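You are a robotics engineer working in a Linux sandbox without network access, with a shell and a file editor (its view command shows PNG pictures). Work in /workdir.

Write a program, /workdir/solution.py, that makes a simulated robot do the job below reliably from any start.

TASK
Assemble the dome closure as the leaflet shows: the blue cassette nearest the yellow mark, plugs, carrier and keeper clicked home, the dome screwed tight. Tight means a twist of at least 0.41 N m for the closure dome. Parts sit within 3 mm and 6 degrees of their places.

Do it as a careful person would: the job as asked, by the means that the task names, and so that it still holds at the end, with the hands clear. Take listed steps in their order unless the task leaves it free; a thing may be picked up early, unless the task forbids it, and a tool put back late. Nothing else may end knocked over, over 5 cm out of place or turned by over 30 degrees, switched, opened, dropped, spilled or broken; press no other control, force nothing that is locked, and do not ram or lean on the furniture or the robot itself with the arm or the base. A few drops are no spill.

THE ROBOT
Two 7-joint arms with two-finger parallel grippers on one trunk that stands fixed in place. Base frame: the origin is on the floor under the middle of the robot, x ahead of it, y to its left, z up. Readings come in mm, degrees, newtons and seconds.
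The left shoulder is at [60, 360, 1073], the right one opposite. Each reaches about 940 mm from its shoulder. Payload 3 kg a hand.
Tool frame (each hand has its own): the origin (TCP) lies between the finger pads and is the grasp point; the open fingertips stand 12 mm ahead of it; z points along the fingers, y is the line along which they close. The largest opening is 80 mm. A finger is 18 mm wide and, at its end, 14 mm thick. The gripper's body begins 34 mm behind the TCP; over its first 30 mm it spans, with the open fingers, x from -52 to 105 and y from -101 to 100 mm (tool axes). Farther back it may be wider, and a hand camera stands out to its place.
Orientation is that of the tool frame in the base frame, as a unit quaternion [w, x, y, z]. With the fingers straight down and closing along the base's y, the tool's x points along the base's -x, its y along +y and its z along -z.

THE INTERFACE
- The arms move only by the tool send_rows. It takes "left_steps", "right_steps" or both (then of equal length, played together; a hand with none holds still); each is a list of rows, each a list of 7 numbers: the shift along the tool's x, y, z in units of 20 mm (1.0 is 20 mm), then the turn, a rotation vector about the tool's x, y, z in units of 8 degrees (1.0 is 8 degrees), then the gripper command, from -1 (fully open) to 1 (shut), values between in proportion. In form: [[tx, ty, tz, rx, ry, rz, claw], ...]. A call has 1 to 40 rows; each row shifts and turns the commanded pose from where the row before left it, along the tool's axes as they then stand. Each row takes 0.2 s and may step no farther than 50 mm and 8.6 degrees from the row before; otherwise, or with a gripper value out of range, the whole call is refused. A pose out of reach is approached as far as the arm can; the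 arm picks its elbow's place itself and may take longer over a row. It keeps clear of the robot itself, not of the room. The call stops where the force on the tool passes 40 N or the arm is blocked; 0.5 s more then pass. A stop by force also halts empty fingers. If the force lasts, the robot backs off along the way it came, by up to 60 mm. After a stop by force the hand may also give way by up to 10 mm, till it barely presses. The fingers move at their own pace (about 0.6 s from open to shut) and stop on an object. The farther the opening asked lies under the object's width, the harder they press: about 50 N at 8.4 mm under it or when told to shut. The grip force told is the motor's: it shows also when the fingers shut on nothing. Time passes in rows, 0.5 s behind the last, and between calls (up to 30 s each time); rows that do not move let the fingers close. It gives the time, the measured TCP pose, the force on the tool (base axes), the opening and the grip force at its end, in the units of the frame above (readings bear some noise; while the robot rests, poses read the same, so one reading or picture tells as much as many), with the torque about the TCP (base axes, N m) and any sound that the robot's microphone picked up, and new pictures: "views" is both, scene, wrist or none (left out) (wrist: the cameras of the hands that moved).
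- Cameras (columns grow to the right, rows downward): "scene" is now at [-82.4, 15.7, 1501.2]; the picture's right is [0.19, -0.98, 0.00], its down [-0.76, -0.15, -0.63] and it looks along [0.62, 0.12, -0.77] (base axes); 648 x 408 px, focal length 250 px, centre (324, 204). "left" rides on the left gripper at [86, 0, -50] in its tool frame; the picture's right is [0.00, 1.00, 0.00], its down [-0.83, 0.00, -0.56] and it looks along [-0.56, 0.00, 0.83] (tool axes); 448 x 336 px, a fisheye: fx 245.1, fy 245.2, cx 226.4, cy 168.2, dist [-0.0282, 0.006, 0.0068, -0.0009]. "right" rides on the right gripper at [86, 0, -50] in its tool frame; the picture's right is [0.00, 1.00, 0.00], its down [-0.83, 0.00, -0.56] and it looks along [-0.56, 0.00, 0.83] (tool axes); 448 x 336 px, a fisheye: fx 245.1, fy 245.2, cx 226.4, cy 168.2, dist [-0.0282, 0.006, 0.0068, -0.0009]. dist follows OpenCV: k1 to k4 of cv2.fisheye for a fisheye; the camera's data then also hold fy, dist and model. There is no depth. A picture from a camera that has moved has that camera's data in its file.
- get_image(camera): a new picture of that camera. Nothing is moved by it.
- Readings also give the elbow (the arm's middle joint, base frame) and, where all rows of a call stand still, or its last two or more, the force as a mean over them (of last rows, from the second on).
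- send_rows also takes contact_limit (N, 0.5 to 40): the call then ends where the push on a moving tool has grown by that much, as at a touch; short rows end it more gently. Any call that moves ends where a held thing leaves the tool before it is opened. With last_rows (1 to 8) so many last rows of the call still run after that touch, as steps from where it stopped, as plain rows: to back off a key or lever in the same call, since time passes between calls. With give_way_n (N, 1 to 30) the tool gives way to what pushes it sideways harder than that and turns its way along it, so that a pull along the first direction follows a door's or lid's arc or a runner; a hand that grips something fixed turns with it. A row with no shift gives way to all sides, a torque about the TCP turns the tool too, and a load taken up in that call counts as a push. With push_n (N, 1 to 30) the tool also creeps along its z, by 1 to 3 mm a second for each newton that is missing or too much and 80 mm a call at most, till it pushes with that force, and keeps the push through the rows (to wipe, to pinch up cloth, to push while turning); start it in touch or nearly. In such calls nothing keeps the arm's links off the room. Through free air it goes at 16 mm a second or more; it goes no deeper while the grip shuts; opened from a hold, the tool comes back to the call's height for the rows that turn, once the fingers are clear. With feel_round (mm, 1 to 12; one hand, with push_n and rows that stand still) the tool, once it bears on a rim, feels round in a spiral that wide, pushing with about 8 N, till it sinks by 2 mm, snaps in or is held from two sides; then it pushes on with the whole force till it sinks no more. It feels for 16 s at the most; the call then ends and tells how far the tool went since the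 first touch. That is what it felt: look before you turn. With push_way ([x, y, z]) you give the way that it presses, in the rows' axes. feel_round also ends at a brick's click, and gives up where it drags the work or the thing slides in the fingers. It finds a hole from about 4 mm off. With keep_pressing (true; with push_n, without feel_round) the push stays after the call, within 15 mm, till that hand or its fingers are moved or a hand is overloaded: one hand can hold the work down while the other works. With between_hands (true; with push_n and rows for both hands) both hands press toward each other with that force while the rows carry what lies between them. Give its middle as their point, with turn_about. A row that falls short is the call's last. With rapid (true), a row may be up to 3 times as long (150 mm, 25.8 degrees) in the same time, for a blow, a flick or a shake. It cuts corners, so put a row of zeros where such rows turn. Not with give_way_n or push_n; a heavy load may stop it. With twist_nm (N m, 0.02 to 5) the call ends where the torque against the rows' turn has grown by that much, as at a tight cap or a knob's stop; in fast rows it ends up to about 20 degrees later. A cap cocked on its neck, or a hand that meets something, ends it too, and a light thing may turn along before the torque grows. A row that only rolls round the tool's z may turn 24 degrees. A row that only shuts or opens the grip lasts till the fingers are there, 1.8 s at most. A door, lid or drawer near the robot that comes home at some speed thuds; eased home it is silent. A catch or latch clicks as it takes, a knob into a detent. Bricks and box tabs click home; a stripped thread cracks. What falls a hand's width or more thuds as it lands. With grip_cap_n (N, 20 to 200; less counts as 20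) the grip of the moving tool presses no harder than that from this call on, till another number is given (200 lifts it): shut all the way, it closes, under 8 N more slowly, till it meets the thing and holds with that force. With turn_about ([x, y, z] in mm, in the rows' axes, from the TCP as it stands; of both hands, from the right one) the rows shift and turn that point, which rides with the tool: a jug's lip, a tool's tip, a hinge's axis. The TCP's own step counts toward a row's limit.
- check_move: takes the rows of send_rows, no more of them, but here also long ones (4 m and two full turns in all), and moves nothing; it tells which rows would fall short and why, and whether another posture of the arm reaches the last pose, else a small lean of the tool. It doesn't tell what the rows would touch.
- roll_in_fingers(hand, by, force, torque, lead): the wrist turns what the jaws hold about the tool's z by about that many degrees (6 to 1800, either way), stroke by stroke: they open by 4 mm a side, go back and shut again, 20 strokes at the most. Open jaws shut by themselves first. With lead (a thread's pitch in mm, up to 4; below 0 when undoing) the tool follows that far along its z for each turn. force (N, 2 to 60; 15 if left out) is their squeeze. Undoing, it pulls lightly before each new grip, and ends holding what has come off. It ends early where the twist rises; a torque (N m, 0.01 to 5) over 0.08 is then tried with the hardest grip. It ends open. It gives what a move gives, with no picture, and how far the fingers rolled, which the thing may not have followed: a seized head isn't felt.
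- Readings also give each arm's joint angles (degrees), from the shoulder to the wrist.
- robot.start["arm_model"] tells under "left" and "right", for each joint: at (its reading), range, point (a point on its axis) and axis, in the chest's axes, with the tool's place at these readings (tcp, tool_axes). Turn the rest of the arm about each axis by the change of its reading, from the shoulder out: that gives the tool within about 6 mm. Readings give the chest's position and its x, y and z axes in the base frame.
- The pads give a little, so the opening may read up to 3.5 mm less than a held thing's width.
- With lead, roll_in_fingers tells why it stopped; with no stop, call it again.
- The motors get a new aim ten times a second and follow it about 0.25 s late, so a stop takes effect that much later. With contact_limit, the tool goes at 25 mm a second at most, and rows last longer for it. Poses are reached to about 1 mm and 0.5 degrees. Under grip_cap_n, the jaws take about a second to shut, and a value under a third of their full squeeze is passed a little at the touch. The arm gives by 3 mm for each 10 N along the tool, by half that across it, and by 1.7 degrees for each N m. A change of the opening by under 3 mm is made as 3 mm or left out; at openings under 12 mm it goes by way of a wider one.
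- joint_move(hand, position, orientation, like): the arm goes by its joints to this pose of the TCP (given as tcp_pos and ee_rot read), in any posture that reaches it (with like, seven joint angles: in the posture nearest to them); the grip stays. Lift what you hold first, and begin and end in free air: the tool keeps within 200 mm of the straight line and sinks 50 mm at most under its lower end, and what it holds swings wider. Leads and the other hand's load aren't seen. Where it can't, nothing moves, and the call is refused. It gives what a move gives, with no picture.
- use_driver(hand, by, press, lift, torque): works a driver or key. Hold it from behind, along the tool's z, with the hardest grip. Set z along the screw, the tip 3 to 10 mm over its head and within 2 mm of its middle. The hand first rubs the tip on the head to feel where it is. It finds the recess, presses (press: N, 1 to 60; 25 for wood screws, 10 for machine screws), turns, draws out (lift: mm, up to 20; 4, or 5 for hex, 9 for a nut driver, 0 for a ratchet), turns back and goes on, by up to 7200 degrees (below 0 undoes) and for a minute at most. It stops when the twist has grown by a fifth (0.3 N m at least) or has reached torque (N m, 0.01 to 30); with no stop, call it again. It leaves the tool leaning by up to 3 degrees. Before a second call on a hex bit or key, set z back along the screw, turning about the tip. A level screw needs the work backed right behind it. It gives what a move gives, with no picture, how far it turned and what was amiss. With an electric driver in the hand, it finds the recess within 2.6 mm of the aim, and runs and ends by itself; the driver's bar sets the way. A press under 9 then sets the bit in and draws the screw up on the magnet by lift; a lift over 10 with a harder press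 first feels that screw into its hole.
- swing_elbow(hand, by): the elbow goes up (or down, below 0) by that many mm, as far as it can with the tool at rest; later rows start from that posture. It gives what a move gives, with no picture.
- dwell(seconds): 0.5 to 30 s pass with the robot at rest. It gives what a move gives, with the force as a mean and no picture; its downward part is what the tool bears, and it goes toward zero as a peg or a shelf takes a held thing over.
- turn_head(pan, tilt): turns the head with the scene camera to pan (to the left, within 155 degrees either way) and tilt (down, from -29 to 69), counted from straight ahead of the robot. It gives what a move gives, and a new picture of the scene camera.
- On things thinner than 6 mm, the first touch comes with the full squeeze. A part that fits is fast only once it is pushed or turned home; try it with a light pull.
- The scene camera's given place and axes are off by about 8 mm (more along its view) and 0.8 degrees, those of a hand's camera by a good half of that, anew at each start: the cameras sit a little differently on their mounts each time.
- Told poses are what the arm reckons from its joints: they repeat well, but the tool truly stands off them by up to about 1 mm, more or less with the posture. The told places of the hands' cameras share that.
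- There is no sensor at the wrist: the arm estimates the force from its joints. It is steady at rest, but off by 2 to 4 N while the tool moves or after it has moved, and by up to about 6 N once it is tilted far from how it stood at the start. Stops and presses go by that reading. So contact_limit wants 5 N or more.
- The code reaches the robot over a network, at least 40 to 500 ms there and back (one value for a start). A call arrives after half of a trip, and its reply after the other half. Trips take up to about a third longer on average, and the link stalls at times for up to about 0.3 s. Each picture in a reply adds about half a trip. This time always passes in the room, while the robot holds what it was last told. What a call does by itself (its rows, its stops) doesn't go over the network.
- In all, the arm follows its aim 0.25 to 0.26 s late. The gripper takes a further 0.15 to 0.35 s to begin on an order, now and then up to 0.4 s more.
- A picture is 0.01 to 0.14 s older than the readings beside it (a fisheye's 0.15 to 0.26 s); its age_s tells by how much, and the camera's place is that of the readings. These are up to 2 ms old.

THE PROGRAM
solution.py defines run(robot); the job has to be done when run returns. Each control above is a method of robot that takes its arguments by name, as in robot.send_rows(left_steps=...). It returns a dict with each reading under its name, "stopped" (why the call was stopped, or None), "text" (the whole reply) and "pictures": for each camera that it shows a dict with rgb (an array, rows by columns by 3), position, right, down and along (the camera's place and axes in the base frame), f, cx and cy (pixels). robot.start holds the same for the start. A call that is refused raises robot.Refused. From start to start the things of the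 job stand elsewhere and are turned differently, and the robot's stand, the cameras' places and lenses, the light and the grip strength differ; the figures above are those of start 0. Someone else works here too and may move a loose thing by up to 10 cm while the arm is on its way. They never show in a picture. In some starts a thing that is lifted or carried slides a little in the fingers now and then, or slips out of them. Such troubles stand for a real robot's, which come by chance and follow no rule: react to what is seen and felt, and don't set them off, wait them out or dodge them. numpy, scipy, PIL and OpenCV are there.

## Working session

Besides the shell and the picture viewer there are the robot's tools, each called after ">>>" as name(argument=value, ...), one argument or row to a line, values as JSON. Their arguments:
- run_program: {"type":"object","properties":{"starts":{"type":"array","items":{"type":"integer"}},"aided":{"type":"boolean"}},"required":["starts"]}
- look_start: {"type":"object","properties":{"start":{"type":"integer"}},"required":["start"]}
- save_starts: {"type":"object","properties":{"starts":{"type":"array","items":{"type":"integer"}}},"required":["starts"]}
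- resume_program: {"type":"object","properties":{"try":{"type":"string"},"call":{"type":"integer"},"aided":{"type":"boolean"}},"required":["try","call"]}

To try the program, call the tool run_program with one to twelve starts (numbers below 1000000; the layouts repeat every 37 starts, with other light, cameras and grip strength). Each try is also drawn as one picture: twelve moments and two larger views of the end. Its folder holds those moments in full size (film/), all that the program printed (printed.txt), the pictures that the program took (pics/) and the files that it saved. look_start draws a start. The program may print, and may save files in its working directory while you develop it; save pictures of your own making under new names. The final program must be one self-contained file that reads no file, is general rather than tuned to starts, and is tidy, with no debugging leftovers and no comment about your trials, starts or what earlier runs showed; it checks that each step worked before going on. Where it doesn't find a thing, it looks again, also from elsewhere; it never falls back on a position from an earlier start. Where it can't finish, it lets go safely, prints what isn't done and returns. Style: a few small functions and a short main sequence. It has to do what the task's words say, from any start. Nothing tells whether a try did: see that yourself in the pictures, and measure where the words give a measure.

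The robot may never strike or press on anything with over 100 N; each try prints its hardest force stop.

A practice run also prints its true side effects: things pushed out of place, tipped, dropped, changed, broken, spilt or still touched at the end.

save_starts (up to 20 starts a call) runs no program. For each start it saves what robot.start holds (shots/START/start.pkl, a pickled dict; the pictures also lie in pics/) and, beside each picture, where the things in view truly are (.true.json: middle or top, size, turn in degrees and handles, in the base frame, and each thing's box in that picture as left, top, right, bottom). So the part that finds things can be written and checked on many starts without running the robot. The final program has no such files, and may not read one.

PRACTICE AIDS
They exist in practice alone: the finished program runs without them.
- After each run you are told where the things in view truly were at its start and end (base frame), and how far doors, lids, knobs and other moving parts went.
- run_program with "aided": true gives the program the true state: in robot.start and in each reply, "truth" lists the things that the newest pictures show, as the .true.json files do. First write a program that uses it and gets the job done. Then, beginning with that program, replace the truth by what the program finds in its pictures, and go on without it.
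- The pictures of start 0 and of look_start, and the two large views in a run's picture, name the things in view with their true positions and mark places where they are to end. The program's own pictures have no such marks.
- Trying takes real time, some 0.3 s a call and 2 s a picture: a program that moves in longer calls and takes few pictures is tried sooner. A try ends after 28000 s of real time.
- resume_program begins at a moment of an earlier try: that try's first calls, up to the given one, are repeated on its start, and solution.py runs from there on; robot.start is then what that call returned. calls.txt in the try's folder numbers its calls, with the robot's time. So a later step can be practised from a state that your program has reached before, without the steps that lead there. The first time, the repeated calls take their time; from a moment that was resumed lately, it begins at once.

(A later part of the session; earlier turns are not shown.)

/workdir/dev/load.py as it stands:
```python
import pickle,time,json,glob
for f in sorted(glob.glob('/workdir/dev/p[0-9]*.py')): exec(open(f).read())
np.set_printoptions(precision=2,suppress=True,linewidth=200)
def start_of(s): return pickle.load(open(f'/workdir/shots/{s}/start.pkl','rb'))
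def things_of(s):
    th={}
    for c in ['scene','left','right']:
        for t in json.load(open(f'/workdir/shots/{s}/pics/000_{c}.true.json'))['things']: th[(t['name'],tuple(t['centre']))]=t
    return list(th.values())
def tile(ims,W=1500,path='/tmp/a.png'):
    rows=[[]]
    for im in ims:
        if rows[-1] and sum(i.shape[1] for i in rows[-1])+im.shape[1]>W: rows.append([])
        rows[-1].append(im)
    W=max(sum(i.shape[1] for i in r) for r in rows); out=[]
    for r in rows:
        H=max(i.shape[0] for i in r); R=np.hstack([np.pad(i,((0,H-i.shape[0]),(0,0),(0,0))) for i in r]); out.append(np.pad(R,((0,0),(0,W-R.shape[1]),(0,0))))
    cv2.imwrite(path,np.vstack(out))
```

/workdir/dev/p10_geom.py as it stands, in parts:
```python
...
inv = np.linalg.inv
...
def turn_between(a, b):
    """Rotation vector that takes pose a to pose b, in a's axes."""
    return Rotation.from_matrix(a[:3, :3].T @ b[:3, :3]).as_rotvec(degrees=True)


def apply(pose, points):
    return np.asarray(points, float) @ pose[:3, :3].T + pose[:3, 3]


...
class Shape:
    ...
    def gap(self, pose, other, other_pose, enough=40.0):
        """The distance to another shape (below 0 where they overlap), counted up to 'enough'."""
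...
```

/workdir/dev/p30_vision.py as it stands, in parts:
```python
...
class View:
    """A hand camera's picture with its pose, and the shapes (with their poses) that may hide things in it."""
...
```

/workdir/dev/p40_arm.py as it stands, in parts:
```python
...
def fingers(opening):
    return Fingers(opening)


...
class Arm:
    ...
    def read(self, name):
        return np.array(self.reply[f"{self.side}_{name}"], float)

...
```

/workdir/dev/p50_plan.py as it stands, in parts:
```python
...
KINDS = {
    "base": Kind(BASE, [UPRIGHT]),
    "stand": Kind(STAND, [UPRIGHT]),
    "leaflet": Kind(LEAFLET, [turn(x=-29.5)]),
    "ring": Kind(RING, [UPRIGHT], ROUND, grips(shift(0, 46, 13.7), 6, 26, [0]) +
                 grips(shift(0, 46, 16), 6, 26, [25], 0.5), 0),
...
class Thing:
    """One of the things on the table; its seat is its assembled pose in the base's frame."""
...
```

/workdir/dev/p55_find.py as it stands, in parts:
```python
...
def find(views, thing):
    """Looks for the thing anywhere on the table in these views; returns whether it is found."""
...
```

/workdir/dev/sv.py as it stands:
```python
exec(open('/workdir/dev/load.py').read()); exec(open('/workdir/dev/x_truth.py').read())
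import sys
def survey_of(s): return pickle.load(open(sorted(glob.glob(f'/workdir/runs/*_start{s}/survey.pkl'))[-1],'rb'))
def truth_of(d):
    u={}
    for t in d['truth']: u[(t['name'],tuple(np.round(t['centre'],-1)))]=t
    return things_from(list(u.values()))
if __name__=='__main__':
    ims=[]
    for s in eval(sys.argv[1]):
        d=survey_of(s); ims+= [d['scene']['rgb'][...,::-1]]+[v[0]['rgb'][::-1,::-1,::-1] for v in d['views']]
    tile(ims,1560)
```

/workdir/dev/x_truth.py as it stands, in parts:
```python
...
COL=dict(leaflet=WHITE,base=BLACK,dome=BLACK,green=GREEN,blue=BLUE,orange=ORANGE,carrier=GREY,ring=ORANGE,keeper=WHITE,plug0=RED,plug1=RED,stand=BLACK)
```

>>> run_program(
  starts=[50,51,52,53,54,55,56,57,58,59,60,61],
  aided=true,
)

```text
start 50: the program ran to its end; ended at 51 s after 32 calls; force stops 0; side effects: none; picture: runs/021_start50/film.png
truly, at the start (base frame, mm): closure base middle [568.0, 50.0, 766.0], turned -27.0 degrees; blue splice cassette middle [447.0, 183.0, 788.0], turned -38.0 degrees; orange splice cassette middle [473.0, 216.0, 788.0], turned -38.0 degrees; green splice cassette middle [421.0, 150.0, 788.0], turned -38.0 degrees; sealing ring middle [700.0, -81.0, 744.0], turned -30.0 degrees; port plug middle [621.0, 215.0, 748.0], turned 21.0 degrees; port plug middle [591.0, -159.0, 748.0], turned -151.0 degrees; cassette carrier middle [515.0, 359.0, 755.0], turned 147.0 degrees; cassette keeper middle [326.0, 101.0, 747.0], turned 155.0 degrees; closure dome middle [839.0, -1.0, 787.0], turned -134.0 degrees; slotted stand middle [447.0, 183.0, 753.0], turned -38.0 degrees; leaflet middle [766.0, 382.0, 873.0], turned -53.0 degrees
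truly, at the end (base frame, mm): closure base middle [568.0, 50.0, 766.0], turned -27.0 degrees; blue splice cassette middle [447.0, 183.0, 788.0], turned -38.0 degrees; orange splice cassette middle [473.0, 216.0, 788.0], turned -38.0 degrees; green splice cassette middle [421.0, 150.0, 788.0], turned -38.0 degrees; sealing ring middle [700.0, -81.0, 744.0], turned -30.0 degrees; port plug middle [621.0, 215.0, 748.0], turned 21.0 degrees; port plug middle [591.0, -159.0, 748.0], turned -151.0 degrees; cassette carrier middle [515.0, 359.0, 755.0], turned 147.0 degrees; cassette keeper middle [326.0, 101.0, 747.0], turned 155.0 degrees; closure dome middle [839.0, -1.0, 787.0], turned -134.0 degrees

start 51: the program ran to its end; ended at 59 s after 32 calls; force stops 0; side effects: none; picture: runs/021_start51/film.png
truly, at the start (base frame, mm): closure base middle [708.0, 138.0, 766.0], turned 164.0 degrees; blue splice cassette middle [569.0, 254.0, 788.0], turned -60.0 degrees; orange splice cassette middle [605.0, 275.0, 788.0], turned -60.0 degrees; green splice cassette middle [532.0, 233.0, 788.0], turned -60.0 degrees; sealing ring middle [709.0, -142.0, 744.0], turned -151.0 degrees; port plug middle [510.0, 140.0, 748.0], turned -19.0 degrees; port plug middle [642.0, -25.0, 748.0], turned 26.0 degrees; cassette carrier middle [561.0, 56.0, 755.0], turned -19.0 degrees; cassette keeper middle [609.0, -92.0, 747.0], turned 37.0 degrees; closure dome middle [876.0, -19.0, 787.0], turned -165.0 degrees; slotted stand middle [569.0, 254.0, 753.0], turned -60.0 degrees; leaflet middle [960.0, 264.0, 873.0], turned -50.0 degrees
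truly, at the end (base frame, mm): closure base middle [708.0, 138.0, 766.0], turned 164.0 degrees; blue splice cassette middle [569.0, 254.0, 788.0], turned -60.0 degrees; orange splice cassette middle [605.0, 275.0, 788.0], turned -60.0 degrees; green splice cassette middle [532.0, 233.0, 788.0], turned -60.0 degrees; sealing ring middle [709.0, -142.0, 744.0], turned -151.0 degrees; port plug middle [510.0, 140.0, 748.0], turned -19.0 degrees; port plug middle [642.0, -25.0, 748.0], turned 26.0 degrees; cassette carrier middle [561.0, 56.0, 755.0], turned -19.0 degrees; cassette keeper middle [609.0, -92.0, 747.0], turned 37.0 degrees; closure dome middle [876.0, -19.0, 787.0], turned -165.0 degrees

start 52: the program ran to its end; ended at 64 s after 32 calls; force stops 0; side effects: none; picture: runs/021_start52/film.png
truly, at the start (base frame, mm): closure base middle [763.0, 75.0, 766.0], turned 141.0 degrees; blue splice cassette middle [625.0, 196.0, 788.0], turned -57.0 degrees; orange splice cassette middle [660.0, 219.0, 788.0], turned -57.0 degrees; green splice cassette middle [590.0, 173.0, 788.0], turned -57.0 degrees; sealing ring middle [827.0, -245.0, 744.0], turned -40.0 degrees; port plug middle [476.0, -74.0, 748.0], turned -38.0 degrees; port plug middle [563.0, -127.0, 748.0], turned 72.0 degrees; cassette carrier middle [449.0, 114.0, 755.0], turned 129.0 degrees; cassette keeper middle [735.0, -125.0, 747.0], turned 114.0 degrees; closure dome middle [923.0, -81.0, 787.0], turned 73.0 degrees; slotted stand middle [625.0, 196.0, 753.0], turned -57.0 degrees
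truly, at the end (base frame, mm): closure base middle [763.0, 75.0, 766.0], turned 141.0 degrees; blue splice cassette middle [625.0, 196.0, 788.0], turned -57.0 degrees; orange splice cassette middle [660.0, 219.0, 788.0], turned -57.0 degrees; green splice cassette middle [590.0, 173.0, 788.0], turned -57.0 degrees; sealing ring middle [827.0, -245.0, 744.0], turned -40.0 degrees; port plug middle [476.0, -74.0, 748.0], turned -38.0 degrees; port plug middle [563.0, -127.0, 748.0], turned 72.0 degrees; cassette carrier middle [449.0, 114.0, 755.0], turned 129.0 degrees; cassette keeper middle [735.0, -125.0, 747.0], turned 114.0 degrees; closure dome middle [923.0, -81.0, 787.0], turned 73.0 degrees

start 53: the program ran to its end; ended at 53 s after 32 calls; force stops 0; side effects: none; picture: runs/021_start53/film.png
truly, at the start (base frame, mm): closure base middle [542.0, 72.0, 766.0], turned -171.0 degrees; blue splice cassette middle [545.0, 219.0, 788.0], turned -71.0 degrees; orange splice cassette middle [585.0, 233.0, 788.0], turned -71.0 degrees; green splice cassette middle [505.0, 205.0, 788.0], turned -71.0 degrees; sealing ring middle [369.0, -199.0, 744.0], turned 35.0 degrees; port plug middle [395.0, 240.0, 748.0], turned 172.0 degrees; port plug middle [464.0, -52.0, 748.0], turned 168.0 degrees; cassette carrier middle [376.0, 172.0, 755.0], turned -65.0 degrees; cassette keeper middle [392.0, -52.0, 747.0], turned 142.0 degrees; closure dome middle [577.0, -169.0, 787.0], turned -4.0 degrees; slotted stand middle [545.0, 219.0, 753.0], turned -71.0 degrees; leaflet middle [800.0, 29.0, 873.0], turned -91.0 degrees
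truly, at the end (base frame, mm): closure base middle [542.0, 72.0, 766.0], turned -171.0 degrees; blue splice cassette middle [545.0, 219.0, 788.0], turned -71.0 degrees; orange splice cassette middle [585.0, 233.0, 788.0], turned -71.0 degrees; green splice cassette middle [505.0, 205.0, 788.0], turned -71.0 degrees; sealing ring middle [369.0, -199.0, 744.0], turned 35.0 degrees; port plug middle [395.0, 240.0, 748.0], turned 172.0 degrees; port plug middle [464.0, -52.0, 748.0], turned 168.0 degrees; cassette carrier middle [376.0, 172.0, 755.0], turned -65.0 degrees; cassette keeper middle [392.0, -52.0, 747.0], turned 142.0 degrees; closure dome middle [577.0, -169.0, 787.0], turned -4.0 degrees

start 54: the program ran to its end; ended at 58 s after 32 calls; force stops 0; side effects: none; picture: runs/021_start54/film.png
truly, at the start (base frame, mm): closure base middle [648.0, 24.0, 766.0], turned -100.0 degrees; blue splice cassette middle [594.0, 208.0, 788.0], turned -58.0 degrees; orange splice cassette middle [630.0, 231.0, 788.0], turned -58.0 degrees; green splice cassette middle [558.0, 186.0, 788.0], turned -58.0 degrees; sealing ring middle [627.0, -267.0, 744.0], turned 139.0 degrees; port plug middle [786.0, -48.0, 748.0], turned 24.0 degrees; port plug middle [768.0, -105.0, 748.0], turned 116.0 degrees; cassette carrier middle [587.0, -132.0, 755.0], turned 68.0 degrees; cassette keeper middle [523.0, 43.0, 747.0], turned 37.0 degrees; closure dome middle [806.0, -210.0, 787.0], turned 176.0 degrees; slotted stand middle [594.0, 208.0, 753.0], turned -58.0 degrees
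truly, at the end (base frame, mm): closure base middle [648.0, 24.0, 766.0], turned -100.0 degrees; blue splice cassette middle [594.0, 208.0, 788.0], turned -58.0 degrees; orange splice cassette middle [630.0, 231.0, 788.0], turned -58.0 degrees; green splice cassette middle [558.0, 186.0, 788.0], turned -58.0 degrees; sealing ring middle [627.0, -267.0, 744.0], turned 139.0 degrees; port plug middle [786.0, -48.0, 748.0], turned 24.0 degrees; port plug middle [768.0, -105.0, 748.0], turned 116.0 degrees; cassette carrier middle [587.0, -132.0, 755.0], turned 68.0 degrees; cassette keeper middle [523.0, 43.0, 747.0], turned 37.0 degrees; closure dome middle [806.0, -210.0, 787.0], turned 176.0 degrees

start 55: the program ran to its end; ended at 51 s after 32 calls; force stops 0; side effects: none; picture: runs/021_start55/film.png
truly, at the start (base frame, mm): closure base middle [578.0, 95.0, 766.0], turned 162.0 degrees; blue splice cassette middle [589.0, 241.0, 788.0], turned -99.0 degrees; orange splice cassette middle [630.0, 234.0, 788.0], turned -99.0 degrees; green splice cassette middle [547.0, 247.0, 788.0], turned -99.0 degrees; sealing ring middle [545.0, -222.0, 744.0], turned 19.0 degrees; port plug middle [748.0, 170.0, 748.0], turned 31.0 degrees; port plug middle [446.0, 190.0, 748.0], turned -80.0 degrees; cassette carrier middle [732.0, 275.0, 755.0], turned 161.0 degrees; cassette keeper middle [531.0, -33.0, 747.0], turned 70.0 degrees; closure dome middle [744.0, -147.0, 787.0], turned -50.0 degrees; slotted stand middle [589.0, 241.0, 753.0], turned -99.0 degrees
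truly, at the end (base frame, mm): closure base middle [578.0, 95.0, 766.0], turned 162.0 degrees; blue splice cassette middle [589.0, 241.0, 788.0], turned -99.0 degrees; orange splice cassette middle [630.0, 234.0, 788.0], turned -99.0 degrees; green splice cassette middle [547.0, 247.0, 788.0], turned -99.0 degrees; sealing ring middle [545.0, -222.0, 744.0], turned 19.0 degrees; port plug middle [748.0, 170.0, 748.0], turned 31.0 degrees; port plug middle [446.0, 190.0, 748.0], turned -80.0 degrees; cassette carrier middle [732.0, 275.0, 755.0], turned 161.0 degrees; cassette keeper middle [531.0, -33.0, 747.0], turned 70.0 degrees; closure dome middle [744.0, -147.0, 787.0], turned -50.0 degrees

start 56: the program ran to its end; ended at 52 s after 32 calls; force stops 0; side effects: none; picture: runs/021_start56/film.png
truly, at the start (base frame, mm): closure base middle [543.0, -271.0, 766.0], turned -74.0 degrees; blue splice cassette middle [586.0, -86.0, 788.0], turned -91.0 degrees; orange splice cassette middle [628.0, -87.0, 788.0], turned -91.0 degrees; green splice cassette middle [544.0, -85.0, 788.0], turned -91.0 degrees; sealing ring middle [417.0, -488.0, 744.0], turned 91.0 degrees; port plug middle [286.0, -288.0, 748.0], turned 51.0 degrees; port plug middle [598.0, -413.0, 748.0], turned 95.0 degrees; cassette carrier middle [360.0, -150.0, 755.0], turned -86.0 degrees; cassette keeper middle [304.0, -366.0, 747.0], turned -101.0 degrees; closure dome middle [582.0, -531.0, 787.0], turned 75.0 degrees; slotted stand middle [586.0, -86.0, 753.0], turned -91.0 degrees
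truly, at the end (base frame, mm): closure base middle [543.0, -271.0, 766.0], turned -74.0 degrees; blue splice cassette middle [586.0, -86.0, 788.0], turned -91.0 degrees; orange splice cassette middle [628.0, -87.0, 788.0], turned -91.0 degrees; green splice cassette middle [544.0, -85.0, 788.0], turned -91.0 degrees; sealing ring middle [417.0, -488.0, 744.0], turned 91.0 degrees; port plug middle [286.0, -288.0, 748.0], turned 51.0 degrees; port plug middle [598.0, -413.0, 748.0], turned 95.0 degrees; cassette carrier middle [360.0, -150.0, 755.0], turned -86.0 degrees; cassette keeper middle [304.0, -366.0, 747.0], turned -101.0 degrees; closure dome middle [582.0, -531.0, 787.0], turned 75.0 degrees

start 57: the program ran to its end; ended at 52 s after 32 calls; force stops 0; side effects: none; picture: runs/021_start57/film.png
truly, at the start (base frame, mm): closure base middle [641.0, 44.0, 766.0], turned 32.0 degrees; blue splice cassette middle [662.0, 215.0, 788.0], turned -87.0 degrees; orange splice cassette middle [704.0, 218.0, 788.0], turned -87.0 degrees; green splice cassette middle [621.0, 213.0, 788.0], turned -87.0 degrees; sealing ring middle [521.0, -267.0, 744.0], turned -28.0 degrees; port plug middle [568.0, -90.0, 748.0], turned 71.0 degrees; port plug middle [556.0, 242.0, 748.0], turned 90.0 degrees; cassette carrier middle [443.0, 125.0, 755.0], turned 146.0 degrees; cassette keeper middle [437.0, -78.0, 747.0], turned -26.0 degrees; closure dome middle [689.0, -167.0, 787.0], turned -152.0 degrees; slotted stand middle [662.0, 215.0, 753.0], turned -87.0 degrees
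truly, at the end (base frame, mm): closure base middle [641.0, 44.0, 766.0], turned 32.0 degrees; blue splice cassette middle [662.0, 215.0, 788.0], turned -87.0 degrees; orange splice cassette middle [704.0, 218.0, 788.0], turned -87.0 degrees; green splice cassette middle [621.0, 213.0, 788.0], turned -87.0 degrees; sealing ring middle [521.0, -267.0, 744.0], turned -28.0 degrees; port plug middle [568.0, -90.0, 748.0], turned 71.0 degrees; port plug middle [556.0, 242.0, 748.0], turned 90.0 degrees; cassette carrier middle [443.0, 125.0, 755.0], turned 146.0 degrees; cassette keeper middle [437.0, -78.0, 747.0], turned -26.0 degrees; closure dome middle [689.0, -167.0, 787.0], turned -152.0 degrees

start 58: the program ran to its end; ended at 53 s after 32 calls; force stops 0; side effects: none; picture: runs/021_start58/film.png
truly, at the start (base frame, mm): closure base middle [577.0, 5.0, 766.0], turned -90.0 degrees; blue splice cassette middle [614.0, 191.0, 788.0], turned -111.0 degrees; orange splice cassette middle [653.0, 177.0, 788.0], turned -111.0 degrees; green splice cassette middle [575.0, 206.0, 788.0], turned -111.0 degrees; sealing ring middle [550.0, -191.0, 744.0], turned 31.0 degrees; port plug middle [384.0, 148.0, 748.0], turned 106.0 degrees; port plug middle [465.0, 183.0, 748.0], turned 96.0 degrees; cassette carrier middle [699.0, -41.0, 755.0], turned -66.0 degrees; cassette keeper middle [410.0, 66.0, 747.0], turned 120.0 degrees; closure dome middle [707.0, -228.0, 787.0], turned 3.0 degrees; slotted stand middle [614.0, 191.0, 753.0], turned -111.0 degrees; leaflet middle [862.0, 22.0, 873.0], turned -90.0 degrees
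truly, at the end (base frame, mm): closure base middle [577.0, 5.0, 766.0], turned -90.0 degrees; blue splice cassette middle [614.0, 191.0, 788.0], turned -111.0 degrees; orange splice cassette middle [653.0, 177.0, 788.0], turned -111.0 degrees; green splice cassette middle [575.0, 206.0, 788.0], turned -111.0 degrees; sealing ring middle [550.0, -191.0, 744.0], turned 31.0 degrees; port plug middle [384.0, 148.0, 748.0], turned 106.0 degrees; port plug middle [465.0, 183.0, 748.0], turned 96.0 degrees; cassette carrier middle [699.0, -41.0, 755.0], turned -66.0 degrees; cassette keeper middle [410.0, 66.0, 747.0], turned 120.0 degrees; closure dome middle [707.0, -228.0, 787.0], turned 3.0 degrees

start 59: the program ran to its end; ended at 52 s after 32 calls; force stops 0; side effects: none; picture: runs/021_start59/film.png
truly, at the start (base frame, mm): closure base middle [549.0, 68.0, 766.0], turned 5.0 degrees; blue splice cassette middle [535.0, 217.0, 788.0], turned -62.0 degrees; orange splice cassette middle [572.0, 236.0, 788.0], turned -62.0 degrees; green splice cassette middle [498.0, 197.0, 788.0], turned -62.0 degrees; sealing ring middle [400.0, -188.0, 744.0], turned 71.0 degrees; port plug middle [370.0, 22.0, 748.0], turned -79.0 degrees; port plug middle [613.0, -228.0, 748.0], turned 108.0 degrees; cassette carrier middle [407.0, 189.0, 755.0], turned 96.0 degrees; cassette keeper middle [309.0, 58.0, 747.0], turned 49.0 degrees; closure dome middle [590.0, -96.0, 787.0], turned -13.0 degrees; slotted stand middle [535.0, 217.0, 753.0], turned -62.0 degrees; leaflet middle [812.0, 71.0, 873.0], turned -105.0 degrees
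truly, at the end (base frame, mm): closure base middle [549.0, 68.0, 766.0], turned 5.0 degrees; blue splice cassette middle [535.0, 217.0, 788.0], turned -62.0 degrees; orange splice cassette middle [572.0, 236.0, 788.0], turned -62.0 degrees; green splice cassette middle [498.0, 197.0, 788.0], turned -62.0 degrees; sealing ring middle [400.0, -188.0, 744.0], turned 71.0 degrees; port plug middle [370.0, 22.0, 748.0], turned -79.0 degrees; port plug middle [613.0, -228.0, 748.0], turned 108.0 degrees; cassette carrier middle [407.0, 189.0, 755.0], turned 96.0 degrees; cassette keeper middle [309.0, 58.0, 747.0], turned 49.0 degrees; closure dome middle [590.0, -96.0, 787.0], turned -13.0 degrees

start 60: the program ran to its end; ended at 62 s after 32 calls; force stops 0; side effects: none; picture: runs/021_start60/film.png
truly, at the start (base frame, mm): closure base middle [594.0, 64.0, 766.0], turned -133.0 degrees; blue splice cassette middle [535.0, 227.0, 788.0], turned -73.0 degrees; orange splice cassette middle [575.0, 239.0, 788.0], turned -73.0 degrees; green splice cassette middle [494.0, 214.0, 788.0], turned -73.0 degrees; sealing ring middle [725.0, -190.0, 744.0], turned -137.0 degrees; port plug middle [674.0, 24.0, 748.0], turned -112.0 degrees; port plug middle [749.0, 85.0, 748.0], turned 124.0 degrees; cassette carrier middle [429.0, 128.0, 755.0], turned 158.0 degrees; cassette keeper middle [427.0, -12.0, 747.0], turned -59.0 degrees; closure dome middle [810.0, -40.0, 787.0], turned 34.0 degrees; slotted stand middle [535.0, 227.0, 753.0], turned -73.0 degrees; leaflet middle [819.0, 285.0, 873.0], turned -42.0 degrees
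truly, at the end (base frame, mm): closure base middle [594.0, 64.0, 766.0], turned -133.0 degrees; blue splice cassette middle [535.0, 227.0, 788.0], turned -73.0 degrees; orange splice cassette middle [575.0, 239.0, 788.0], turned -73.0 degrees; green splice cassette middle [494.0, 214.0, 788.0], turned -73.0 degrees; sealing ring middle [725.0, -190.0, 744.0], turned -137.0 degrees; port plug middle [674.0, 24.0, 748.0], turned -112.0 degrees; port plug middle [749.0, 85.0, 748.0], turned 124.0 degrees; cassette carrier middle [429.0, 128.0, 755.0], turned 158.0 degrees; cassette keeper middle [427.0, -12.0, 747.0], turned -59.0 degrees; closure dome middle [810.0, -40.0, 787.0], turned 34.0 degrees

start 61: the program ran to its end; ended at 64 s after 32 calls; force stops 0; side effects: none; picture: runs/021_start61/film.png
truly, at the start (base frame, mm): closure base middle [676.0, 169.0, 766.0], turned 28.0 degrees; blue splice cassette middle [542.0, 252.0, 788.0], turned -61.0 degrees; orange splice cassette middle [579.0, 272.0, 788.0], turned -61.0 degrees; green splice cassette middle [505.0, 232.0, 788.0], turned -61.0 degrees; sealing ring middle [786.0, -134.0, 744.0], turned 38.0 degrees; port plug middle [697.0, 41.0, 748.0], turned -119.0 degrees; port plug middle [748.0, -30.0, 748.0], turned 46.0 degrees; cassette carrier middle [572.0, -52.0, 755.0], turned 52.0 degrees; cassette keeper middle [774.0, 81.0, 747.0], turned 65.0 degrees; closure dome middle [893.0, -17.0, 787.0], turned -126.0 degrees; slotted stand middle [542.0, 252.0, 753.0], turned -61.0 degrees; leaflet middle [857.0, 355.0, 873.0], turned -38.0 degrees
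truly, at the end (base frame, mm): closure base middle [676.0, 169.0, 766.0], turned 28.0 degrees; blue splice cassette middle [542.0, 252.0, 788.0], turned -61.0 degrees; orange splice cassette middle [579.0, 272.0, 788.0], turned -61.0 degrees; green splice cassette middle [505.0, 232.0, 788.0], turned -61.0 degrees; sealing ring middle [786.0, -134.0, 744.0], turned 38.0 degrees; port plug middle [697.0, 41.0, 748.0], turned -119.0 degrees; port plug middle [748.0, -30.0, 748.0], turned 46.0 degrees; cassette carrier middle [572.0, -52.0, 755.0], turned 52.0 degrees; cassette keeper middle [774.0, 81.0, 747.0], turned 65.0 degrees; closure dome middle [893.0, -17.0, 787.0], turned -126.0 degrees
```

>>> run_program(
  starts=[62,63,64,65,66,67,68,69,70,71,72,73],
  aided=true,
)

```text
start 62: the program ran to its end; ended at 55 s after 32 calls; force stops 0; side effects: none; picture: runs/022_start62/film.png
truly, at the start (base frame, mm): closure base middle [679.0, 17.0, 766.0], turned -48.0 degrees; blue splice cassette middle [616.0, 191.0, 788.0], turned -62.0 degrees; orange splice cassette middle [653.0, 211.0, 788.0], turned -62.0 degrees; green splice cassette middle [579.0, 171.0, 788.0], turned -62.0 degrees; sealing ring middle [542.0, -60.0, 744.0], turned -150.0 degrees; port plug middle [782.0, -195.0, 748.0], turned -161.0 degrees; port plug middle [835.0, 61.0, 748.0], turned -161.0 degrees; cassette carrier middle [469.0, 30.0, 755.0], turned -37.0 degrees; cassette keeper middle [706.0, -185.0, 747.0], turned -117.0 degrees; closure dome middle [876.0, -74.0, 812.0], turned -44.0 degrees; slotted stand middle [616.0, 191.0, 753.0], turned -62.0 degrees; leaflet middle [948.0, 208.0, 873.0], turned -35.0 degrees
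truly, at the end (base frame, mm): closure base middle [679.0, 17.0, 766.0], turned -48.0 degrees; blue splice cassette middle [616.0, 191.0, 788.0], turned -62.0 degrees; orange splice cassette middle [653.0, 211.0, 788.0], turned -62.0 degrees; green splice cassette middle [579.0, 171.0, 788.0], turned -62.0 degrees; sealing ring middle [542.0, -60.0, 744.0], turned -150.0 degrees; port plug middle [782.0, -195.0, 748.0], turned -161.0 degrees; port plug middle [835.0, 61.0, 748.0], turned -161.0 degrees; cassette carrier middle [469.0, 30.0, 755.0], turned -37.0 degrees; cassette keeper middle [706.0, -185.0, 747.0], turned -117.0 degrees; closure dome middle [876.0, -74.0, 812.0], turned -44.0 degrees

start 63: the program ran to its end; ended at 51 s after 32 calls; force stops 0; side effects: none; picture: runs/022_start63/film.png
truly, at the start (base frame, mm): closure base middle [520.0, 73.0, 766.0], turned -30.0 degrees; blue splice cassette middle [532.0, 230.0, 788.0], turned -81.0 degrees; orange splice cassette middle [573.0, 236.0, 788.0], turned -81.0 degrees; green splice cassette middle [490.0, 223.0, 788.0], turned -81.0 degrees; sealing ring middle [444.0, -160.0, 744.0], turned -81.0 degrees; port plug middle [413.0, 313.0, 748.0], turned -116.0 degrees; port plug middle [429.0, 263.0, 748.0], turned 44.0 degrees; cassette carrier middle [514.0, 328.0, 755.0], turned 96.0 degrees; cassette keeper middle [705.0, -3.0, 747.0], turned 0.0 degrees; closure dome middle [650.0, -171.0, 787.0], turned -100.0 degrees; slotted stand middle [532.0, 230.0, 753.0], turned -81.0 degrees; leaflet middle [880.0, 49.0, 873.0], turned -96.0 degrees
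truly, at the end (base frame, mm): closure base middle [520.0, 73.0, 766.0], turned -30.0 degrees; blue splice cassette middle [532.0, 230.0, 788.0], turned -81.0 degrees; orange splice cassette middle [573.0, 236.0, 788.0], turned -81.0 degrees; green splice cassette middle [490.0, 223.0, 788.0], turned -81.0 degrees; sealing ring middle [444.0, -160.0, 744.0], turned -81.0 degrees; port plug middle [413.0, 313.0, 748.0], turned -116.0 degrees; port plug middle [429.0, 263.0, 748.0], turned 44.0 degrees; cassette carrier middle [514.0, 328.0, 755.0], turned 96.0 degrees; cassette keeper middle [705.0, -3.0, 747.0], turned 0.0 degrees; closure dome middle [650.0, -171.0, 787.0], turned -100.0 degrees

start 64: the program ran to its end; ended at 60 s after 32 calls; force stops 0; side effects: none; picture: runs/022_start64/film.png
truly, at the start (base frame, mm): closure base middle [586.0, 55.0, 766.0], turned -21.0 degrees; blue splice cassette middle [668.0, 219.0, 788.0], turned -85.0 degrees; orange splice cassette middle [710.0, 222.0, 788.0], turned -85.0 degrees; green splice cassette middle [626.0, 215.0, 788.0], turned -85.0 degrees; sealing ring middle [554.0, -182.0, 744.0], turned 23.0 degrees; port plug middle [735.0, -6.0, 748.0], turned 2.0 degrees; port plug middle [740.0, 33.0, 748.0], turned 122.0 degrees; cassette carrier middle [411.0, -34.0, 755.0], turned -97.0 degrees; cassette keeper middle [400.0, -149.0, 747.0], turned -48.0 degrees; closure dome middle [712.0, -194.0, 787.0], turned -1.0 degrees; slotted stand middle [668.0, 219.0, 753.0], turned -85.0 degrees
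truly, at the end (base frame, mm): closure base middle [586.0, 55.0, 766.0], turned -21.0 degrees; blue splice cassette middle [668.0, 219.0, 788.0], turned -85.0 degrees; orange splice cassette middle [710.0, 222.0, 788.0], turned -85.0 degrees; green splice cassette middle [626.0, 215.0, 788.0], turned -85.0 degrees; sealing ring middle [554.0, -182.0, 744.0], turned 23.0 degrees; port plug middle [735.0, -6.0, 748.0], turned 2.0 degrees; port plug middle [740.0, 33.0, 748.0], turned 122.0 degrees; cassette carrier middle [411.0, -34.0, 755.0], turned -97.0 degrees; cassette keeper middle [400.0, -149.0, 747.0], turned -48.0 degrees; closure dome middle [712.0, -194.0, 787.0], turned -1.0 degrees

start 65: the program ran to its end; ended at 51 s after 32 calls; force stops 0; side effects: none; picture: runs/022_start65/film.png
truly, at the start (base frame, mm): closure base middle [596.0, 96.0, 766.0], turned 134.0 degrees; blue splice cassette middle [461.0, 227.0, 788.0], turned -35.0 degrees; orange splice cassette middle [485.0, 262.0, 788.0], turned -35.0 degrees; green splice cassette middle [437.0, 193.0, 788.0], turned -35.0 degrees; sealing ring middle [608.0, -111.0, 744.0], turned 51.0 degrees; port plug middle [332.0, 81.0, 748.0], turned 111.0 degrees; port plug middle [697.0, -58.0, 748.0], turned -107.0 degrees; cassette carrier middle [515.0, -25.0, 755.0], turned -145.0 degrees; cassette keeper middle [454.0, 74.0, 747.0], turned -178.0 degrees; closure dome middle [788.0, 12.0, 787.0], turned 132.0 degrees; leaflet middle [723.0, 371.0, 873.0], turned -41.0 degrees; slotted stand middle [461.0, 227.0, 753.0], turned -35.0 degrees
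truly, at the end (base frame, mm): closure base middle [596.0, 96.0, 766.0], turned 134.0 degrees; blue splice cassette middle [461.0, 227.0, 788.0], turned -35.0 degrees; orange splice cassette middle [485.0, 262.0, 788.0], turned -35.0 degrees; green splice cassette middle [437.0, 193.0, 788.0], turned -35.0 degrees; sealing ring middle [608.0, -111.0, 744.0], turned 51.0 degrees; port plug middle [332.0, 81.0, 748.0], turned 111.0 degrees; port plug middle [697.0, -58.0, 748.0], turned -107.0 degrees; cassette carrier middle [515.0, -25.0, 755.0], turned -145.0 degrees; cassette keeper middle [454.0, 74.0, 747.0], turned -178.0 degrees; closure dome middle [788.0, 12.0, 787.0], turned 132.0 degrees

start 66: the program ran to its end; ended at 56 s after 32 calls; force stops 0; side effects: none; picture: runs/022_start66/film.png
truly, at the start (base frame, mm): closure base middle [560.0, -5.0, 766.0], turned 178.0 degrees; blue splice cassette middle [617.0, 134.0, 788.0], turned -119.0 degrees; orange splice cassette middle [654.0, 113.0, 788.0], turned -119.0 degrees; green splice cassette middle [580.0, 154.0, 788.0], turned -119.0 degrees; sealing ring middle [541.0, -211.0, 744.0], turned 22.0 degrees; port plug middle [509.0, 114.0, 748.0], turned -11.0 degrees; port plug middle [727.0, 49.0, 748.0], turned 153.0 degrees; cassette carrier middle [565.0, 295.0, 755.0], turned 85.0 degrees; cassette keeper middle [470.0, 253.0, 747.0], turned -173.0 degrees; closure dome middle [753.0, -65.0, 787.0], turned 122.0 degrees; slotted stand middle [617.0, 134.0, 753.0], turned -119.0 degrees
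truly, at the end (base frame, mm): closure base middle [560.0, -5.0, 766.0], turned 178.0 degrees; blue splice cassette middle [617.0, 134.0, 788.0], turned -119.0 degrees; orange splice cassette middle [654.0, 113.0, 788.0], turned -119.0 degrees; green splice cassette middle [580.0, 154.0, 788.0], turned -119.0 degrees; sealing ring middle [541.0, -211.0, 744.0], turned 22.0 degrees; port plug middle [509.0, 114.0, 748.0], turned -11.0 degrees; port plug middle [727.0, 49.0, 748.0], turned 153.0 degrees; cassette carrier middle [565.0, 295.0, 755.0], turned 85.0 degrees; cassette keeper middle [470.0, 253.0, 747.0], turned -173.0 degrees; closure dome middle [753.0, -65.0, 787.0], turned 122.0 degrees

start 67: the program ran to its end; ended at 58 s after 32 calls; force stops 0; side effects: none; picture: runs/022_start67/film.png
truly, at the start (base frame, mm): closure base middle [566.0, 105.0, 766.0], turned 134.0 degrees; blue splice cassette middle [449.0, 251.0, 788.0], turned -66.0 degrees; orange splice cassette middle [488.0, 268.0, 788.0], turned -66.0 degrees; green splice cassette middle [411.0, 234.0, 788.0], turned -66.0 degrees; sealing ring middle [610.0, -129.0, 744.0], turned -109.0 degrees; port plug middle [694.0, 164.0, 748.0], turned -30.0 degrees; port plug middle [327.0, 135.0, 748.0], turned 130.0 degrees; cassette carrier middle [616.0, 205.0, 755.0], turned 48.0 degrees; cassette keeper middle [406.0, 87.0, 747.0], turned -176.0 degrees; closure dome middle [765.0, 36.0, 787.0], turned -19.0 degrees; slotted stand middle [449.0, 251.0, 753.0], turned -66.0 degrees; leaflet middle [853.0, 292.0, 873.0], turned -45.0 degrees
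truly, at the end (base frame, mm): closure base middle [566.0, 105.0, 766.0], turned 134.0 degrees; blue splice cassette middle [449.0, 251.0, 788.0], turned -66.0 degrees; orange splice cassette middle [488.0, 268.0, 788.0], turned -66.0 degrees; green splice cassette middle [411.0, 234.0, 788.0], turned -66.0 degrees; sealing ring middle [610.0, -129.0, 744.0], turned -109.0 degrees; port plug middle [694.0, 164.0, 748.0], turned -30.0 degrees; port plug middle [327.0, 135.0, 748.0], turned 130.0 degrees; cassette carrier middle [616.0, 205.0, 755.0], turned 48.0 degrees; cassette keeper middle [406.0, 87.0, 747.0], turned -176.0 degrees; closure dome middle [765.0, 36.0, 787.0], turned -19.0 degrees

start 68: the program ran to its end; ended at 58 s after 32 calls; force stops 0; side effects: none; picture: runs/022_start68/film.png
truly, at the start (base frame, mm): closure base middle [615.0, 119.0, 766.0], turned 66.0 degrees; blue splice cassette middle [459.0, 219.0, 788.0], turned -61.0 degrees; orange splice cassette middle [496.0, 239.0, 788.0], turned -61.0 degrees; green splice cassette middle [422.0, 198.0, 788.0], turned -61.0 degrees; sealing ring middle [615.0, -122.0, 744.0], turned 164.0 degrees; port plug middle [512.0, 348.0, 748.0], turned -3.0 degrees; port plug middle [550.0, 305.0, 748.0], turned 148.0 degrees; cassette carrier middle [377.0, 77.0, 755.0], turned -154.0 degrees; cassette keeper middle [481.0, -8.0, 747.0], turned 160.0 degrees; closure dome middle [820.0, -75.0, 787.0], turned -68.0 degrees; slotted stand middle [459.0, 219.0, 753.0], turned -61.0 degrees; leaflet middle [743.0, 335.0, 873.0], turned -44.0 degrees
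truly, at the end (base frame, mm): closure base middle [615.0, 119.0, 766.0], turned 66.0 degrees; blue splice cassette middle [459.0, 219.0, 788.0], turned -61.0 degrees; orange splice cassette middle [496.0, 239.0, 788.0], turned -61.0 degrees; green splice cassette middle [422.0, 198.0, 788.0], turned -61.0 degrees; sealing ring middle [615.0, -122.0, 744.0], turned 164.0 degrees; port plug middle [512.0, 348.0, 748.0], turned -3.0 degrees; port plug middle [550.0, 305.0, 748.0], turned 148.0 degrees; cassette carrier middle [377.0, 77.0, 755.0], turned -154.0 degrees; cassette keeper middle [481.0, -8.0, 747.0], turned 160.0 degrees; closure dome middle [820.0, -75.0, 787.0], turned -68.0 degrees

start 69: the program ran to its end; ended at 54 s after 32 calls; force stops 0; side effects: none; picture: runs/022_start69/film.png
truly, at the start (base frame, mm): closure base middle [469.0, 45.0, 766.0], turned 14.0 degrees; blue splice cassette middle [563.0, 210.0, 788.0], turned -100.0 degrees; orange splice cassette middle [604.0, 202.0, 788.0], turned -100.0 degrees; green splice cassette middle [521.0, 217.0, 788.0], turned -100.0 degrees; sealing ring middle [459.0, -115.0, 744.0], turned -149.0 degrees; port plug middle [318.0, 23.0, 748.0], turned 6.0 degrees; port plug middle [354.0, -247.0, 748.0], turned 63.0 degrees; cassette carrier middle [348.0, 251.0, 755.0], turned -88.0 degrees; cassette keeper middle [321.0, -110.0, 747.0], turned 113.0 degrees; closure dome middle [643.0, -272.0, 787.0], turned -123.0 degrees; slotted stand middle [563.0, 210.0, 753.0], turned -100.0 degrees; leaflet middle [779.0, 93.0, 873.0], turned -99.0 degrees; connector rack middle [590.0, -690.0, 748.0], turned -90.0 degrees
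truly, at the end (base frame, mm): closure base middle [469.0, 45.0, 766.0], turned 14.0 degrees; blue splice cassette middle [563.0, 210.0, 788.0], turned -100.0 degrees; orange splice cassette middle [604.0, 202.0, 788.0], turned -100.0 degrees; green splice cassette middle [521.0, 217.0, 788.0], turned -100.0 degrees; sealing ring middle [459.0, -115.0, 744.0], turned -149.0 degrees; port plug middle [318.0, 23.0, 748.0], turned 6.0 degrees; port plug middle [354.0, -247.0, 748.0], turned 63.0 degrees; cassette carrier middle [348.0, 251.0, 755.0], turned -88.0 degrees; cassette keeper middle [321.0, -110.0, 747.0], turned 113.0 degrees; closure dome middle [643.0, -272.0, 787.0], turned -123.0 degrees

start 70: the program ran to its end; ended at 51 s after 32 calls; force stops 0; side effects: none; picture: runs/022_start70/film.png
truly, at the start (base frame, mm): closure base middle [675.0, 221.0, 766.0], turned 9.0 degrees; blue splice cassette middle [525.0, 328.0, 788.0], turned -19.0 degrees; orange splice cassette middle [539.0, 368.0, 788.0], turned -19.0 degrees; green splice cassette middle [512.0, 288.0, 788.0], turned -19.0 degrees; sealing ring middle [779.0, -87.0, 744.0], turned -65.0 degrees; port plug middle [654.0, -33.0, 748.0], turned -134.0 degrees; port plug middle [696.0, -15.0, 748.0], turned 21.0 degrees; cassette carrier middle [423.0, 186.0, 755.0], turned -117.0 degrees; cassette keeper middle [591.0, 66.0, 747.0], turned 94.0 degrees; closure dome middle [873.0, 101.0, 787.0], turned -128.0 degrees; slotted stand middle [525.0, 328.0, 753.0], turned -19.0 degrees; leaflet middle [893.0, 401.0, 873.0], turned -43.0 degrees
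truly, at the end (base frame, mm): closure base middle [675.0, 221.0, 766.0], turned 9.0 degrees; blue splice cassette middle [525.0, 328.0, 788.0], turned -19.0 degrees; orange splice cassette middle [539.0, 368.0, 788.0], turned -19.0 degrees; green splice cassette middle [512.0, 288.0, 788.0], turned -19.0 degrees; sealing ring middle [779.0, -87.0, 744.0], turned -65.0 degrees; port plug middle [654.0, -33.0, 748.0], turned -134.0 degrees; port plug middle [696.0, -15.0, 748.0], turned 21.0 degrees; cassette carrier middle [423.0, 186.0, 755.0], turned -117.0 degrees; cassette keeper middle [591.0, 66.0, 747.0], turned 94.0 degrees; closure dome middle [873.0, 101.0, 787.0], turned -128.0 degrees

start 71: the program ran to its end; ended at 59 s after 32 calls; force stops 0; side effects: none; picture: runs/022_start71/film.png
truly, at the start (base frame, mm): closure base middle [735.0, 89.0, 766.0], turned -44.0 degrees; blue splice cassette middle [461.0, 185.0, 788.0], turned -10.0 degrees; orange splice cassette middle [468.0, 226.0, 788.0], turned -10.0 degrees; green splice cassette middle [454.0, 144.0, 788.0], turned -10.0 degrees; sealing ring middle [679.0, -185.0, 744.0], turned -115.0 degrees; port plug middle [448.0, -11.0, 748.0], turned -66.0 degrees; port plug middle [714.0, -74.0, 748.0], turned -31.0 degrees; cassette carrier middle [602.0, -26.0, 755.0], turned 153.0 degrees; cassette keeper middle [417.0, 45.0, 747.0], turned -120.0 degrees; closure dome middle [852.0, -104.0, 787.0], turned -82.0 degrees; slotted stand middle [461.0, 185.0, 753.0], turned -10.0 degrees; leaflet middle [912.0, 247.0, 873.0], turned -53.0 degrees
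truly, at the end (base frame, mm): closure base middle [735.0, 89.0, 766.0], turned -44.0 degrees; blue splice cassette middle [461.0, 185.0, 788.0], turned -10.0 degrees; orange splice cassette middle [468.0, 226.0, 788.0], turned -10.0 degrees; green splice cassette middle [454.0, 144.0, 788.0], turned -10.0 degrees; sealing ring middle [679.0, -185.0, 744.0], turned -115.0 degrees; port plug middle [448.0, -11.0, 748.0], turned -66.0 degrees; port plug middle [714.0, -74.0, 748.0], turned -31.0 degrees; cassette carrier middle [602.0, -26.0, 755.0], turned 153.0 degrees; cassette keeper middle [417.0, 45.0, 747.0], turned -120.0 degrees; closure dome middle [852.0, -104.0, 787.0], turned -82.0 degrees

start 72: the program ran to its end; ended at 49 s after 32 calls; force stops 0; side effects: none; picture: runs/022_start72/film.png
truly, at the start (base frame, mm): closure base middle [523.0, 64.0, 766.0], turned 47.0 degrees; blue splice cassette middle [618.0, 247.0, 788.0], turned -40.0 degrees; orange splice cassette middle [645.0, 279.0, 788.0], turned -40.0 degrees; green splice cassette middle [590.0, 214.0, 788.0], turned -40.0 degrees; sealing ring middle [809.0, -147.0, 744.0], turned 41.0 degrees; port plug middle [737.0, 151.0, 748.0], turned 47.0 degrees; port plug middle [672.0, 131.0, 748.0], turned -160.0 degrees; cassette carrier middle [634.0, 2.0, 755.0], turned -138.0 degrees; cassette keeper middle [347.0, 163.0, 747.0], turned 20.0 degrees; closure dome middle [839.0, 39.0, 787.0], turned -50.0 degrees; slotted stand middle [618.0, 247.0, 753.0], turned -40.0 degrees
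truly, at the end (base frame, mm): closure base middle [523.0, 64.0, 766.0], turned 47.0 degrees; blue splice cassette middle [618.0, 247.0, 788.0], turned -40.0 degrees; orange splice cassette middle [645.0, 279.0, 788.0], turned -40.0 degrees; green splice cassette middle [590.0, 214.0, 788.0], turned -40.0 degrees; sealing ring middle [809.0, -147.0, 744.0], turned 41.0 degrees; port plug middle [737.0, 151.0, 748.0], turned 47.0 degrees; port plug middle [672.0, 131.0, 748.0], turned -160.0 degrees; cassette carrier middle [634.0, 2.0, 755.0], turned -138.0 degrees; cassette keeper middle [347.0, 163.0, 747.0], turned 20.0 degrees; closure dome middle [839.0, 39.0, 787.0], turned -50.0 degrees

start 73: the program ran to its end; ended at 53 s after 32 calls; force stops 0; side effects: none; picture: runs/022_start73/film.png
truly, at the start (base frame, mm): closure base middle [707.0, 33.0, 766.0], turned 158.0 degrees; blue splice cassette middle [599.0, 190.0, 788.0], turned -16.0 degrees; orange splice cassette middle [611.0, 230.0, 788.0], turned -16.0 degrees; green splice cassette middle [588.0, 149.0, 788.0], turned -16.0 degrees; sealing ring middle [640.0, -151.0, 744.0], turned 116.0 degrees; port plug middle [485.0, -7.0, 748.0], turned 71.0 degrees; port plug middle [582.0, -33.0, 748.0], turned -162.0 degrees; cassette carrier middle [529.0, -89.0, 755.0], turned -1.0 degrees; cassette keeper middle [787.0, -152.0, 747.0], turned 35.0 degrees; closure dome middle [908.0, -93.0, 787.0], turned 58.0 degrees; slotted stand middle [599.0, 190.0, 753.0], turned -16.0 degrees; leaflet middle [876.0, 242.0, 873.0], turned -53.0 degrees
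truly, at the end (base frame, mm): closure base middle [707.0, 33.0, 766.0], turned 158.0 degrees; blue splice cassette middle [599.0, 190.0, 788.0], turned -16.0 degrees; orange splice cassette middle [611.0, 230.0, 788.0], turned -16.0 degrees; green splice cassette middle [588.0, 149.0, 788.0], turned -16.0 degrees; sealing ring middle [640.0, -151.0, 744.0], turned 116.0 degrees; port plug middle [485.0, -7.0, 748.0], turned 71.0 degrees; port plug middle [582.0, -33.0, 748.0], turned -162.0 degrees; cassette carrier middle [529.0, -89.0, 755.0], turned -1.0 degrees; cassette keeper middle [787.0, -152.0, 747.0], turned 35.0 degrees; closure dome middle [908.0, -93.0, 787.0], turned 58.0 degrees
```

```bash
cd /workdir/dev; cat > f5.py <<'EOF'
exec(open('/workdir/dev/sv.py').read().split("if __name__")[0])
import io,contextlib
def err(t,pose): return np.linalg.norm(apply(pose,t.shape.mid)-t.middle)
def aerr(t,p):
    a=inv(t.pose)@p
    if t.name[:4] in('plug','dome','ring','carr'): e=np.degrees(np.arccos(np.clip(a[2,2],-1,1)))
    else: e=np.linalg.norm(turn_between(t.pose,p)); e=min(e,abs(180-e)) if t.name!='leaflet' else e
    return e
for s in eval(sys.argv[1]):
    d=survey_of(s); T=truth_of(d); t0=time.time(); out=f'{s} '; things=[]; low=9
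    views=[View(lens,cam,[(fingers(80),tool)]) for k,(lens,cam,tool) in enumerate(d['views']) if (s,k//2) not in((41,1),(44,0))]
    for n in COL:
        if n=='stand': continue
        if n not in T: out+=f'[no truth {n}] '; continue
        t=Thing(things,n,[k for k,v in KINDS.items() if v is T[n].kind][0],COL[n]); b=io.StringIO()
        with contextlib.redirect_stdout(b): ok=find(views,t)
        m=float(b.getvalue().split()[1])
        if not ok: out+=f'{n} MISSED {m} '; continue
        e=min((err(T[k],t.pose),aerr(T[k],t.pose)) for k in T if k[:4]==n[:4])
        if e[0]>(12 if n=='leaflet' else 4) or e[1]>8: out+=f'{n} {m} err({e[0]:.0f},{e[1]:.0f}) '
        else: low=min(low,m)
    print(out,f'low {low} {time.time()-t0:.0f}s',flush=True)
EOF
export OMP_NUM_THREADS=1 OPENBLAS_NUM_THREADS=1; (python -u f5.py "range(37,74,2)" > /tmp/o1 2>&1 & python -u f5.py "range(38,74,2)" > /tmp/o2 2>&1; wait); sort /tmp/o1 /tmp/o2
```

```text
Still running in the background as job /tmp/bash_jobs.1000/9b1939b4d6d9 (pid 3840).
```

```bash
sort /tmp/o1 /tmp/o2 | tr '\n' '|'
```

```text
37 dome 1.06 err(28,180) plug1 0.91 err(3,90)  low 0.7 33s|38  low 0.77 34s|39  low 0.7 35s|40  low 0.74 29s|41 plug1 1.06 err(1,10)  low 0.7 11s|42  low 0.76 33s|43  low 0.78 34s|44 leaflet MISSED 0.44 green 0.57 err(78,87) blue 0.89 err(971,9) orange MISSED 0.4  low 0.92 13s|45  low 0.84 37s|46 dome MISSED 0.51  low 0.76 26s|47  low 0.65 36s|48 dome 1.05 err(31,179)  low 0.79 31s|49  low 0.8 40s|50  low 0.82 37s|51  low 0.83 36s|52 leaflet MISSED 0.54 green 0.79 err(3,8)  low 0.8 37s|53  low 0.76 24s|54 [no truth leaflet]  low 0.81 31s|55  low 0.85 32s|56  low 0.77 23s|57  low 0.78 32s|58  low 0.79 36s|59  low 0.71 47s|60  low 0.83 32s|61 plug0 1.02 err(4,90)  low 0.86 48s|62  low 0.77 43s|63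  low 0.66 45s|64  low 0.76 39s|65 green 0.85 err(4,9)  low 0.8 36s|66 plug0 0.93 err(4,90)  low 0.75 50s|67  low 0.63 32s|68  low 0.71 39s|69  low 0.71 30s|70  low 0.79 30s|71  low 0.85 33s|72 leaflet 0.95 err(13,0)  low 0.81 35s|73  low 0.86 36s|
```

```bash
cd /workdir/dev; cat > f6.py <<'EOF'
exec(open('/workdir/dev/f5.py').read().split("for s in eval")[0])
_m=measure
def measure(views,t,pose,*a,**k):
    f=_m(views,t,pose,*a,**k); print('   guess',round(err(TT,pose)),round(aerr(TT,pose)),'->',round(err(TT,f.pose)),round(aerr(TT,f.pose)),round(f.quality,2),f.count,[(o.name,round(t.shape.gap(f.pose,o.shape,o.pose,0))) for o in t.others if t.shape.gap(f.pose,o.shape,o.pose,0)<0]); return f
for s,n in eval(sys.argv[1]):
    d=survey_of(s); T=truth_of(d); things=[]; print(s,n)
    views=[View(lens,cam,[(fingers(80),tool)]) for lens,cam,tool in d['views']]
    for m in list(COL)[:list(COL).index(n)+1]:
        t=Thing(things,m,[k for k,v in KINDS.items() if v is T[m].kind][0],COL[m])
        if m!=n: t.pose=T[m].pose
    TT=T[n]; find(views,t)
EOF
python f6.py "[(46,'dome'),(37,'dome'),(48,'dome'),(52,'leaflet')]"
```

```text
46 dome
   guess 329 90 -> 325 90 0.16 586 [('base', -4)]
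   guess 329 90 -> 332 90 0.14 641 [('base', -4)]
   guess 334 90 -> 324 90 0.15 621 [('base', -4)]
   guess 345 90 -> 346 90 0.17 654 [('base', -4)]
   guess 345 90 -> 346 90 0.17 651 [('base', -4)]
   guess 345 90 -> 346 90 0.17 658 [('base', -4)]
   guess 337 117 -> 336 115 0.13 926 [('base', -7)]
   guess 327 51 -> 327 51 0.16 1039 [('base', -7)]
   guess 334 63 -> 335 73 0.19 963 [('base', -7)]
   guess 400 90 -> 398 90 0.13 657 [('base', -4)]
dome 0.51
37 dome
   guess 30 175 -> 28 180 0.66 676 []
   guess 2 5 -> 1 0 0.66 992 []
   guess 24 175 -> 28 180 0.65 675 []
   guess 4 5 -> 1 0 0.65 992 []
   guess 50 90 -> 50 90 0.27 657 []
   guess 50 90 -> 50 90 0.27 650 []
   guess 50 90 -> 50 90 0.26 657 []
   guess 61 90 -> 50 90 0.28 657 []
   guess 61 90 -> 50 90 0.27 651 []
   guess 380 90 -> 376 90 0.16 423 [('base', -4)]
dome 1.06
48 dome
   guess 33 169 -> 31 179 0.67 704 []
   guess 7 11 -> 3 0 0.63 1094 []
   guess 30 169 -> 31 179 0.67 704 []
   guess 5 11 -> 3 0 0.64 1094 []
   guess 292 90 -> 294 90 0.17 684 [('base', -4)]
   guess 292 90 -> 294 90 0.18 683 [('base', -4)]
   guess 292 90 -> 294 90 0.17 685 [('base', -4)]
   guess 84 90 -> 85 90 0.11 689 []
   guess 84 90 -> 85 90 0.11 689 []
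   guess 84 90 -> 85 90 0.11 694 []
dome 1.05
52 leaflet
   guess 216 73 -> 194 75 0.15 1136 []
   guess 266 109 -> 241 108 0.17 1005 []
   guess 246 109 -> 233 109 0.2 1010 []
   guess 197 13 -> 161 18 0.2 1549 []
   guess 201 13 -> 168 7 0.2 1486 []
   guess 94 83 -> 107 89 0.3 1490 []
   guess 255 143 -> 226 140 0.21 1240 []
   guess 258 143 -> 233 144 0.2 1222 []
   guess 101 59 -> 57 58 0.18 1166 []
   guess 49 131 -> 35 128 0.26 1073 []
leaflet 0.54
```

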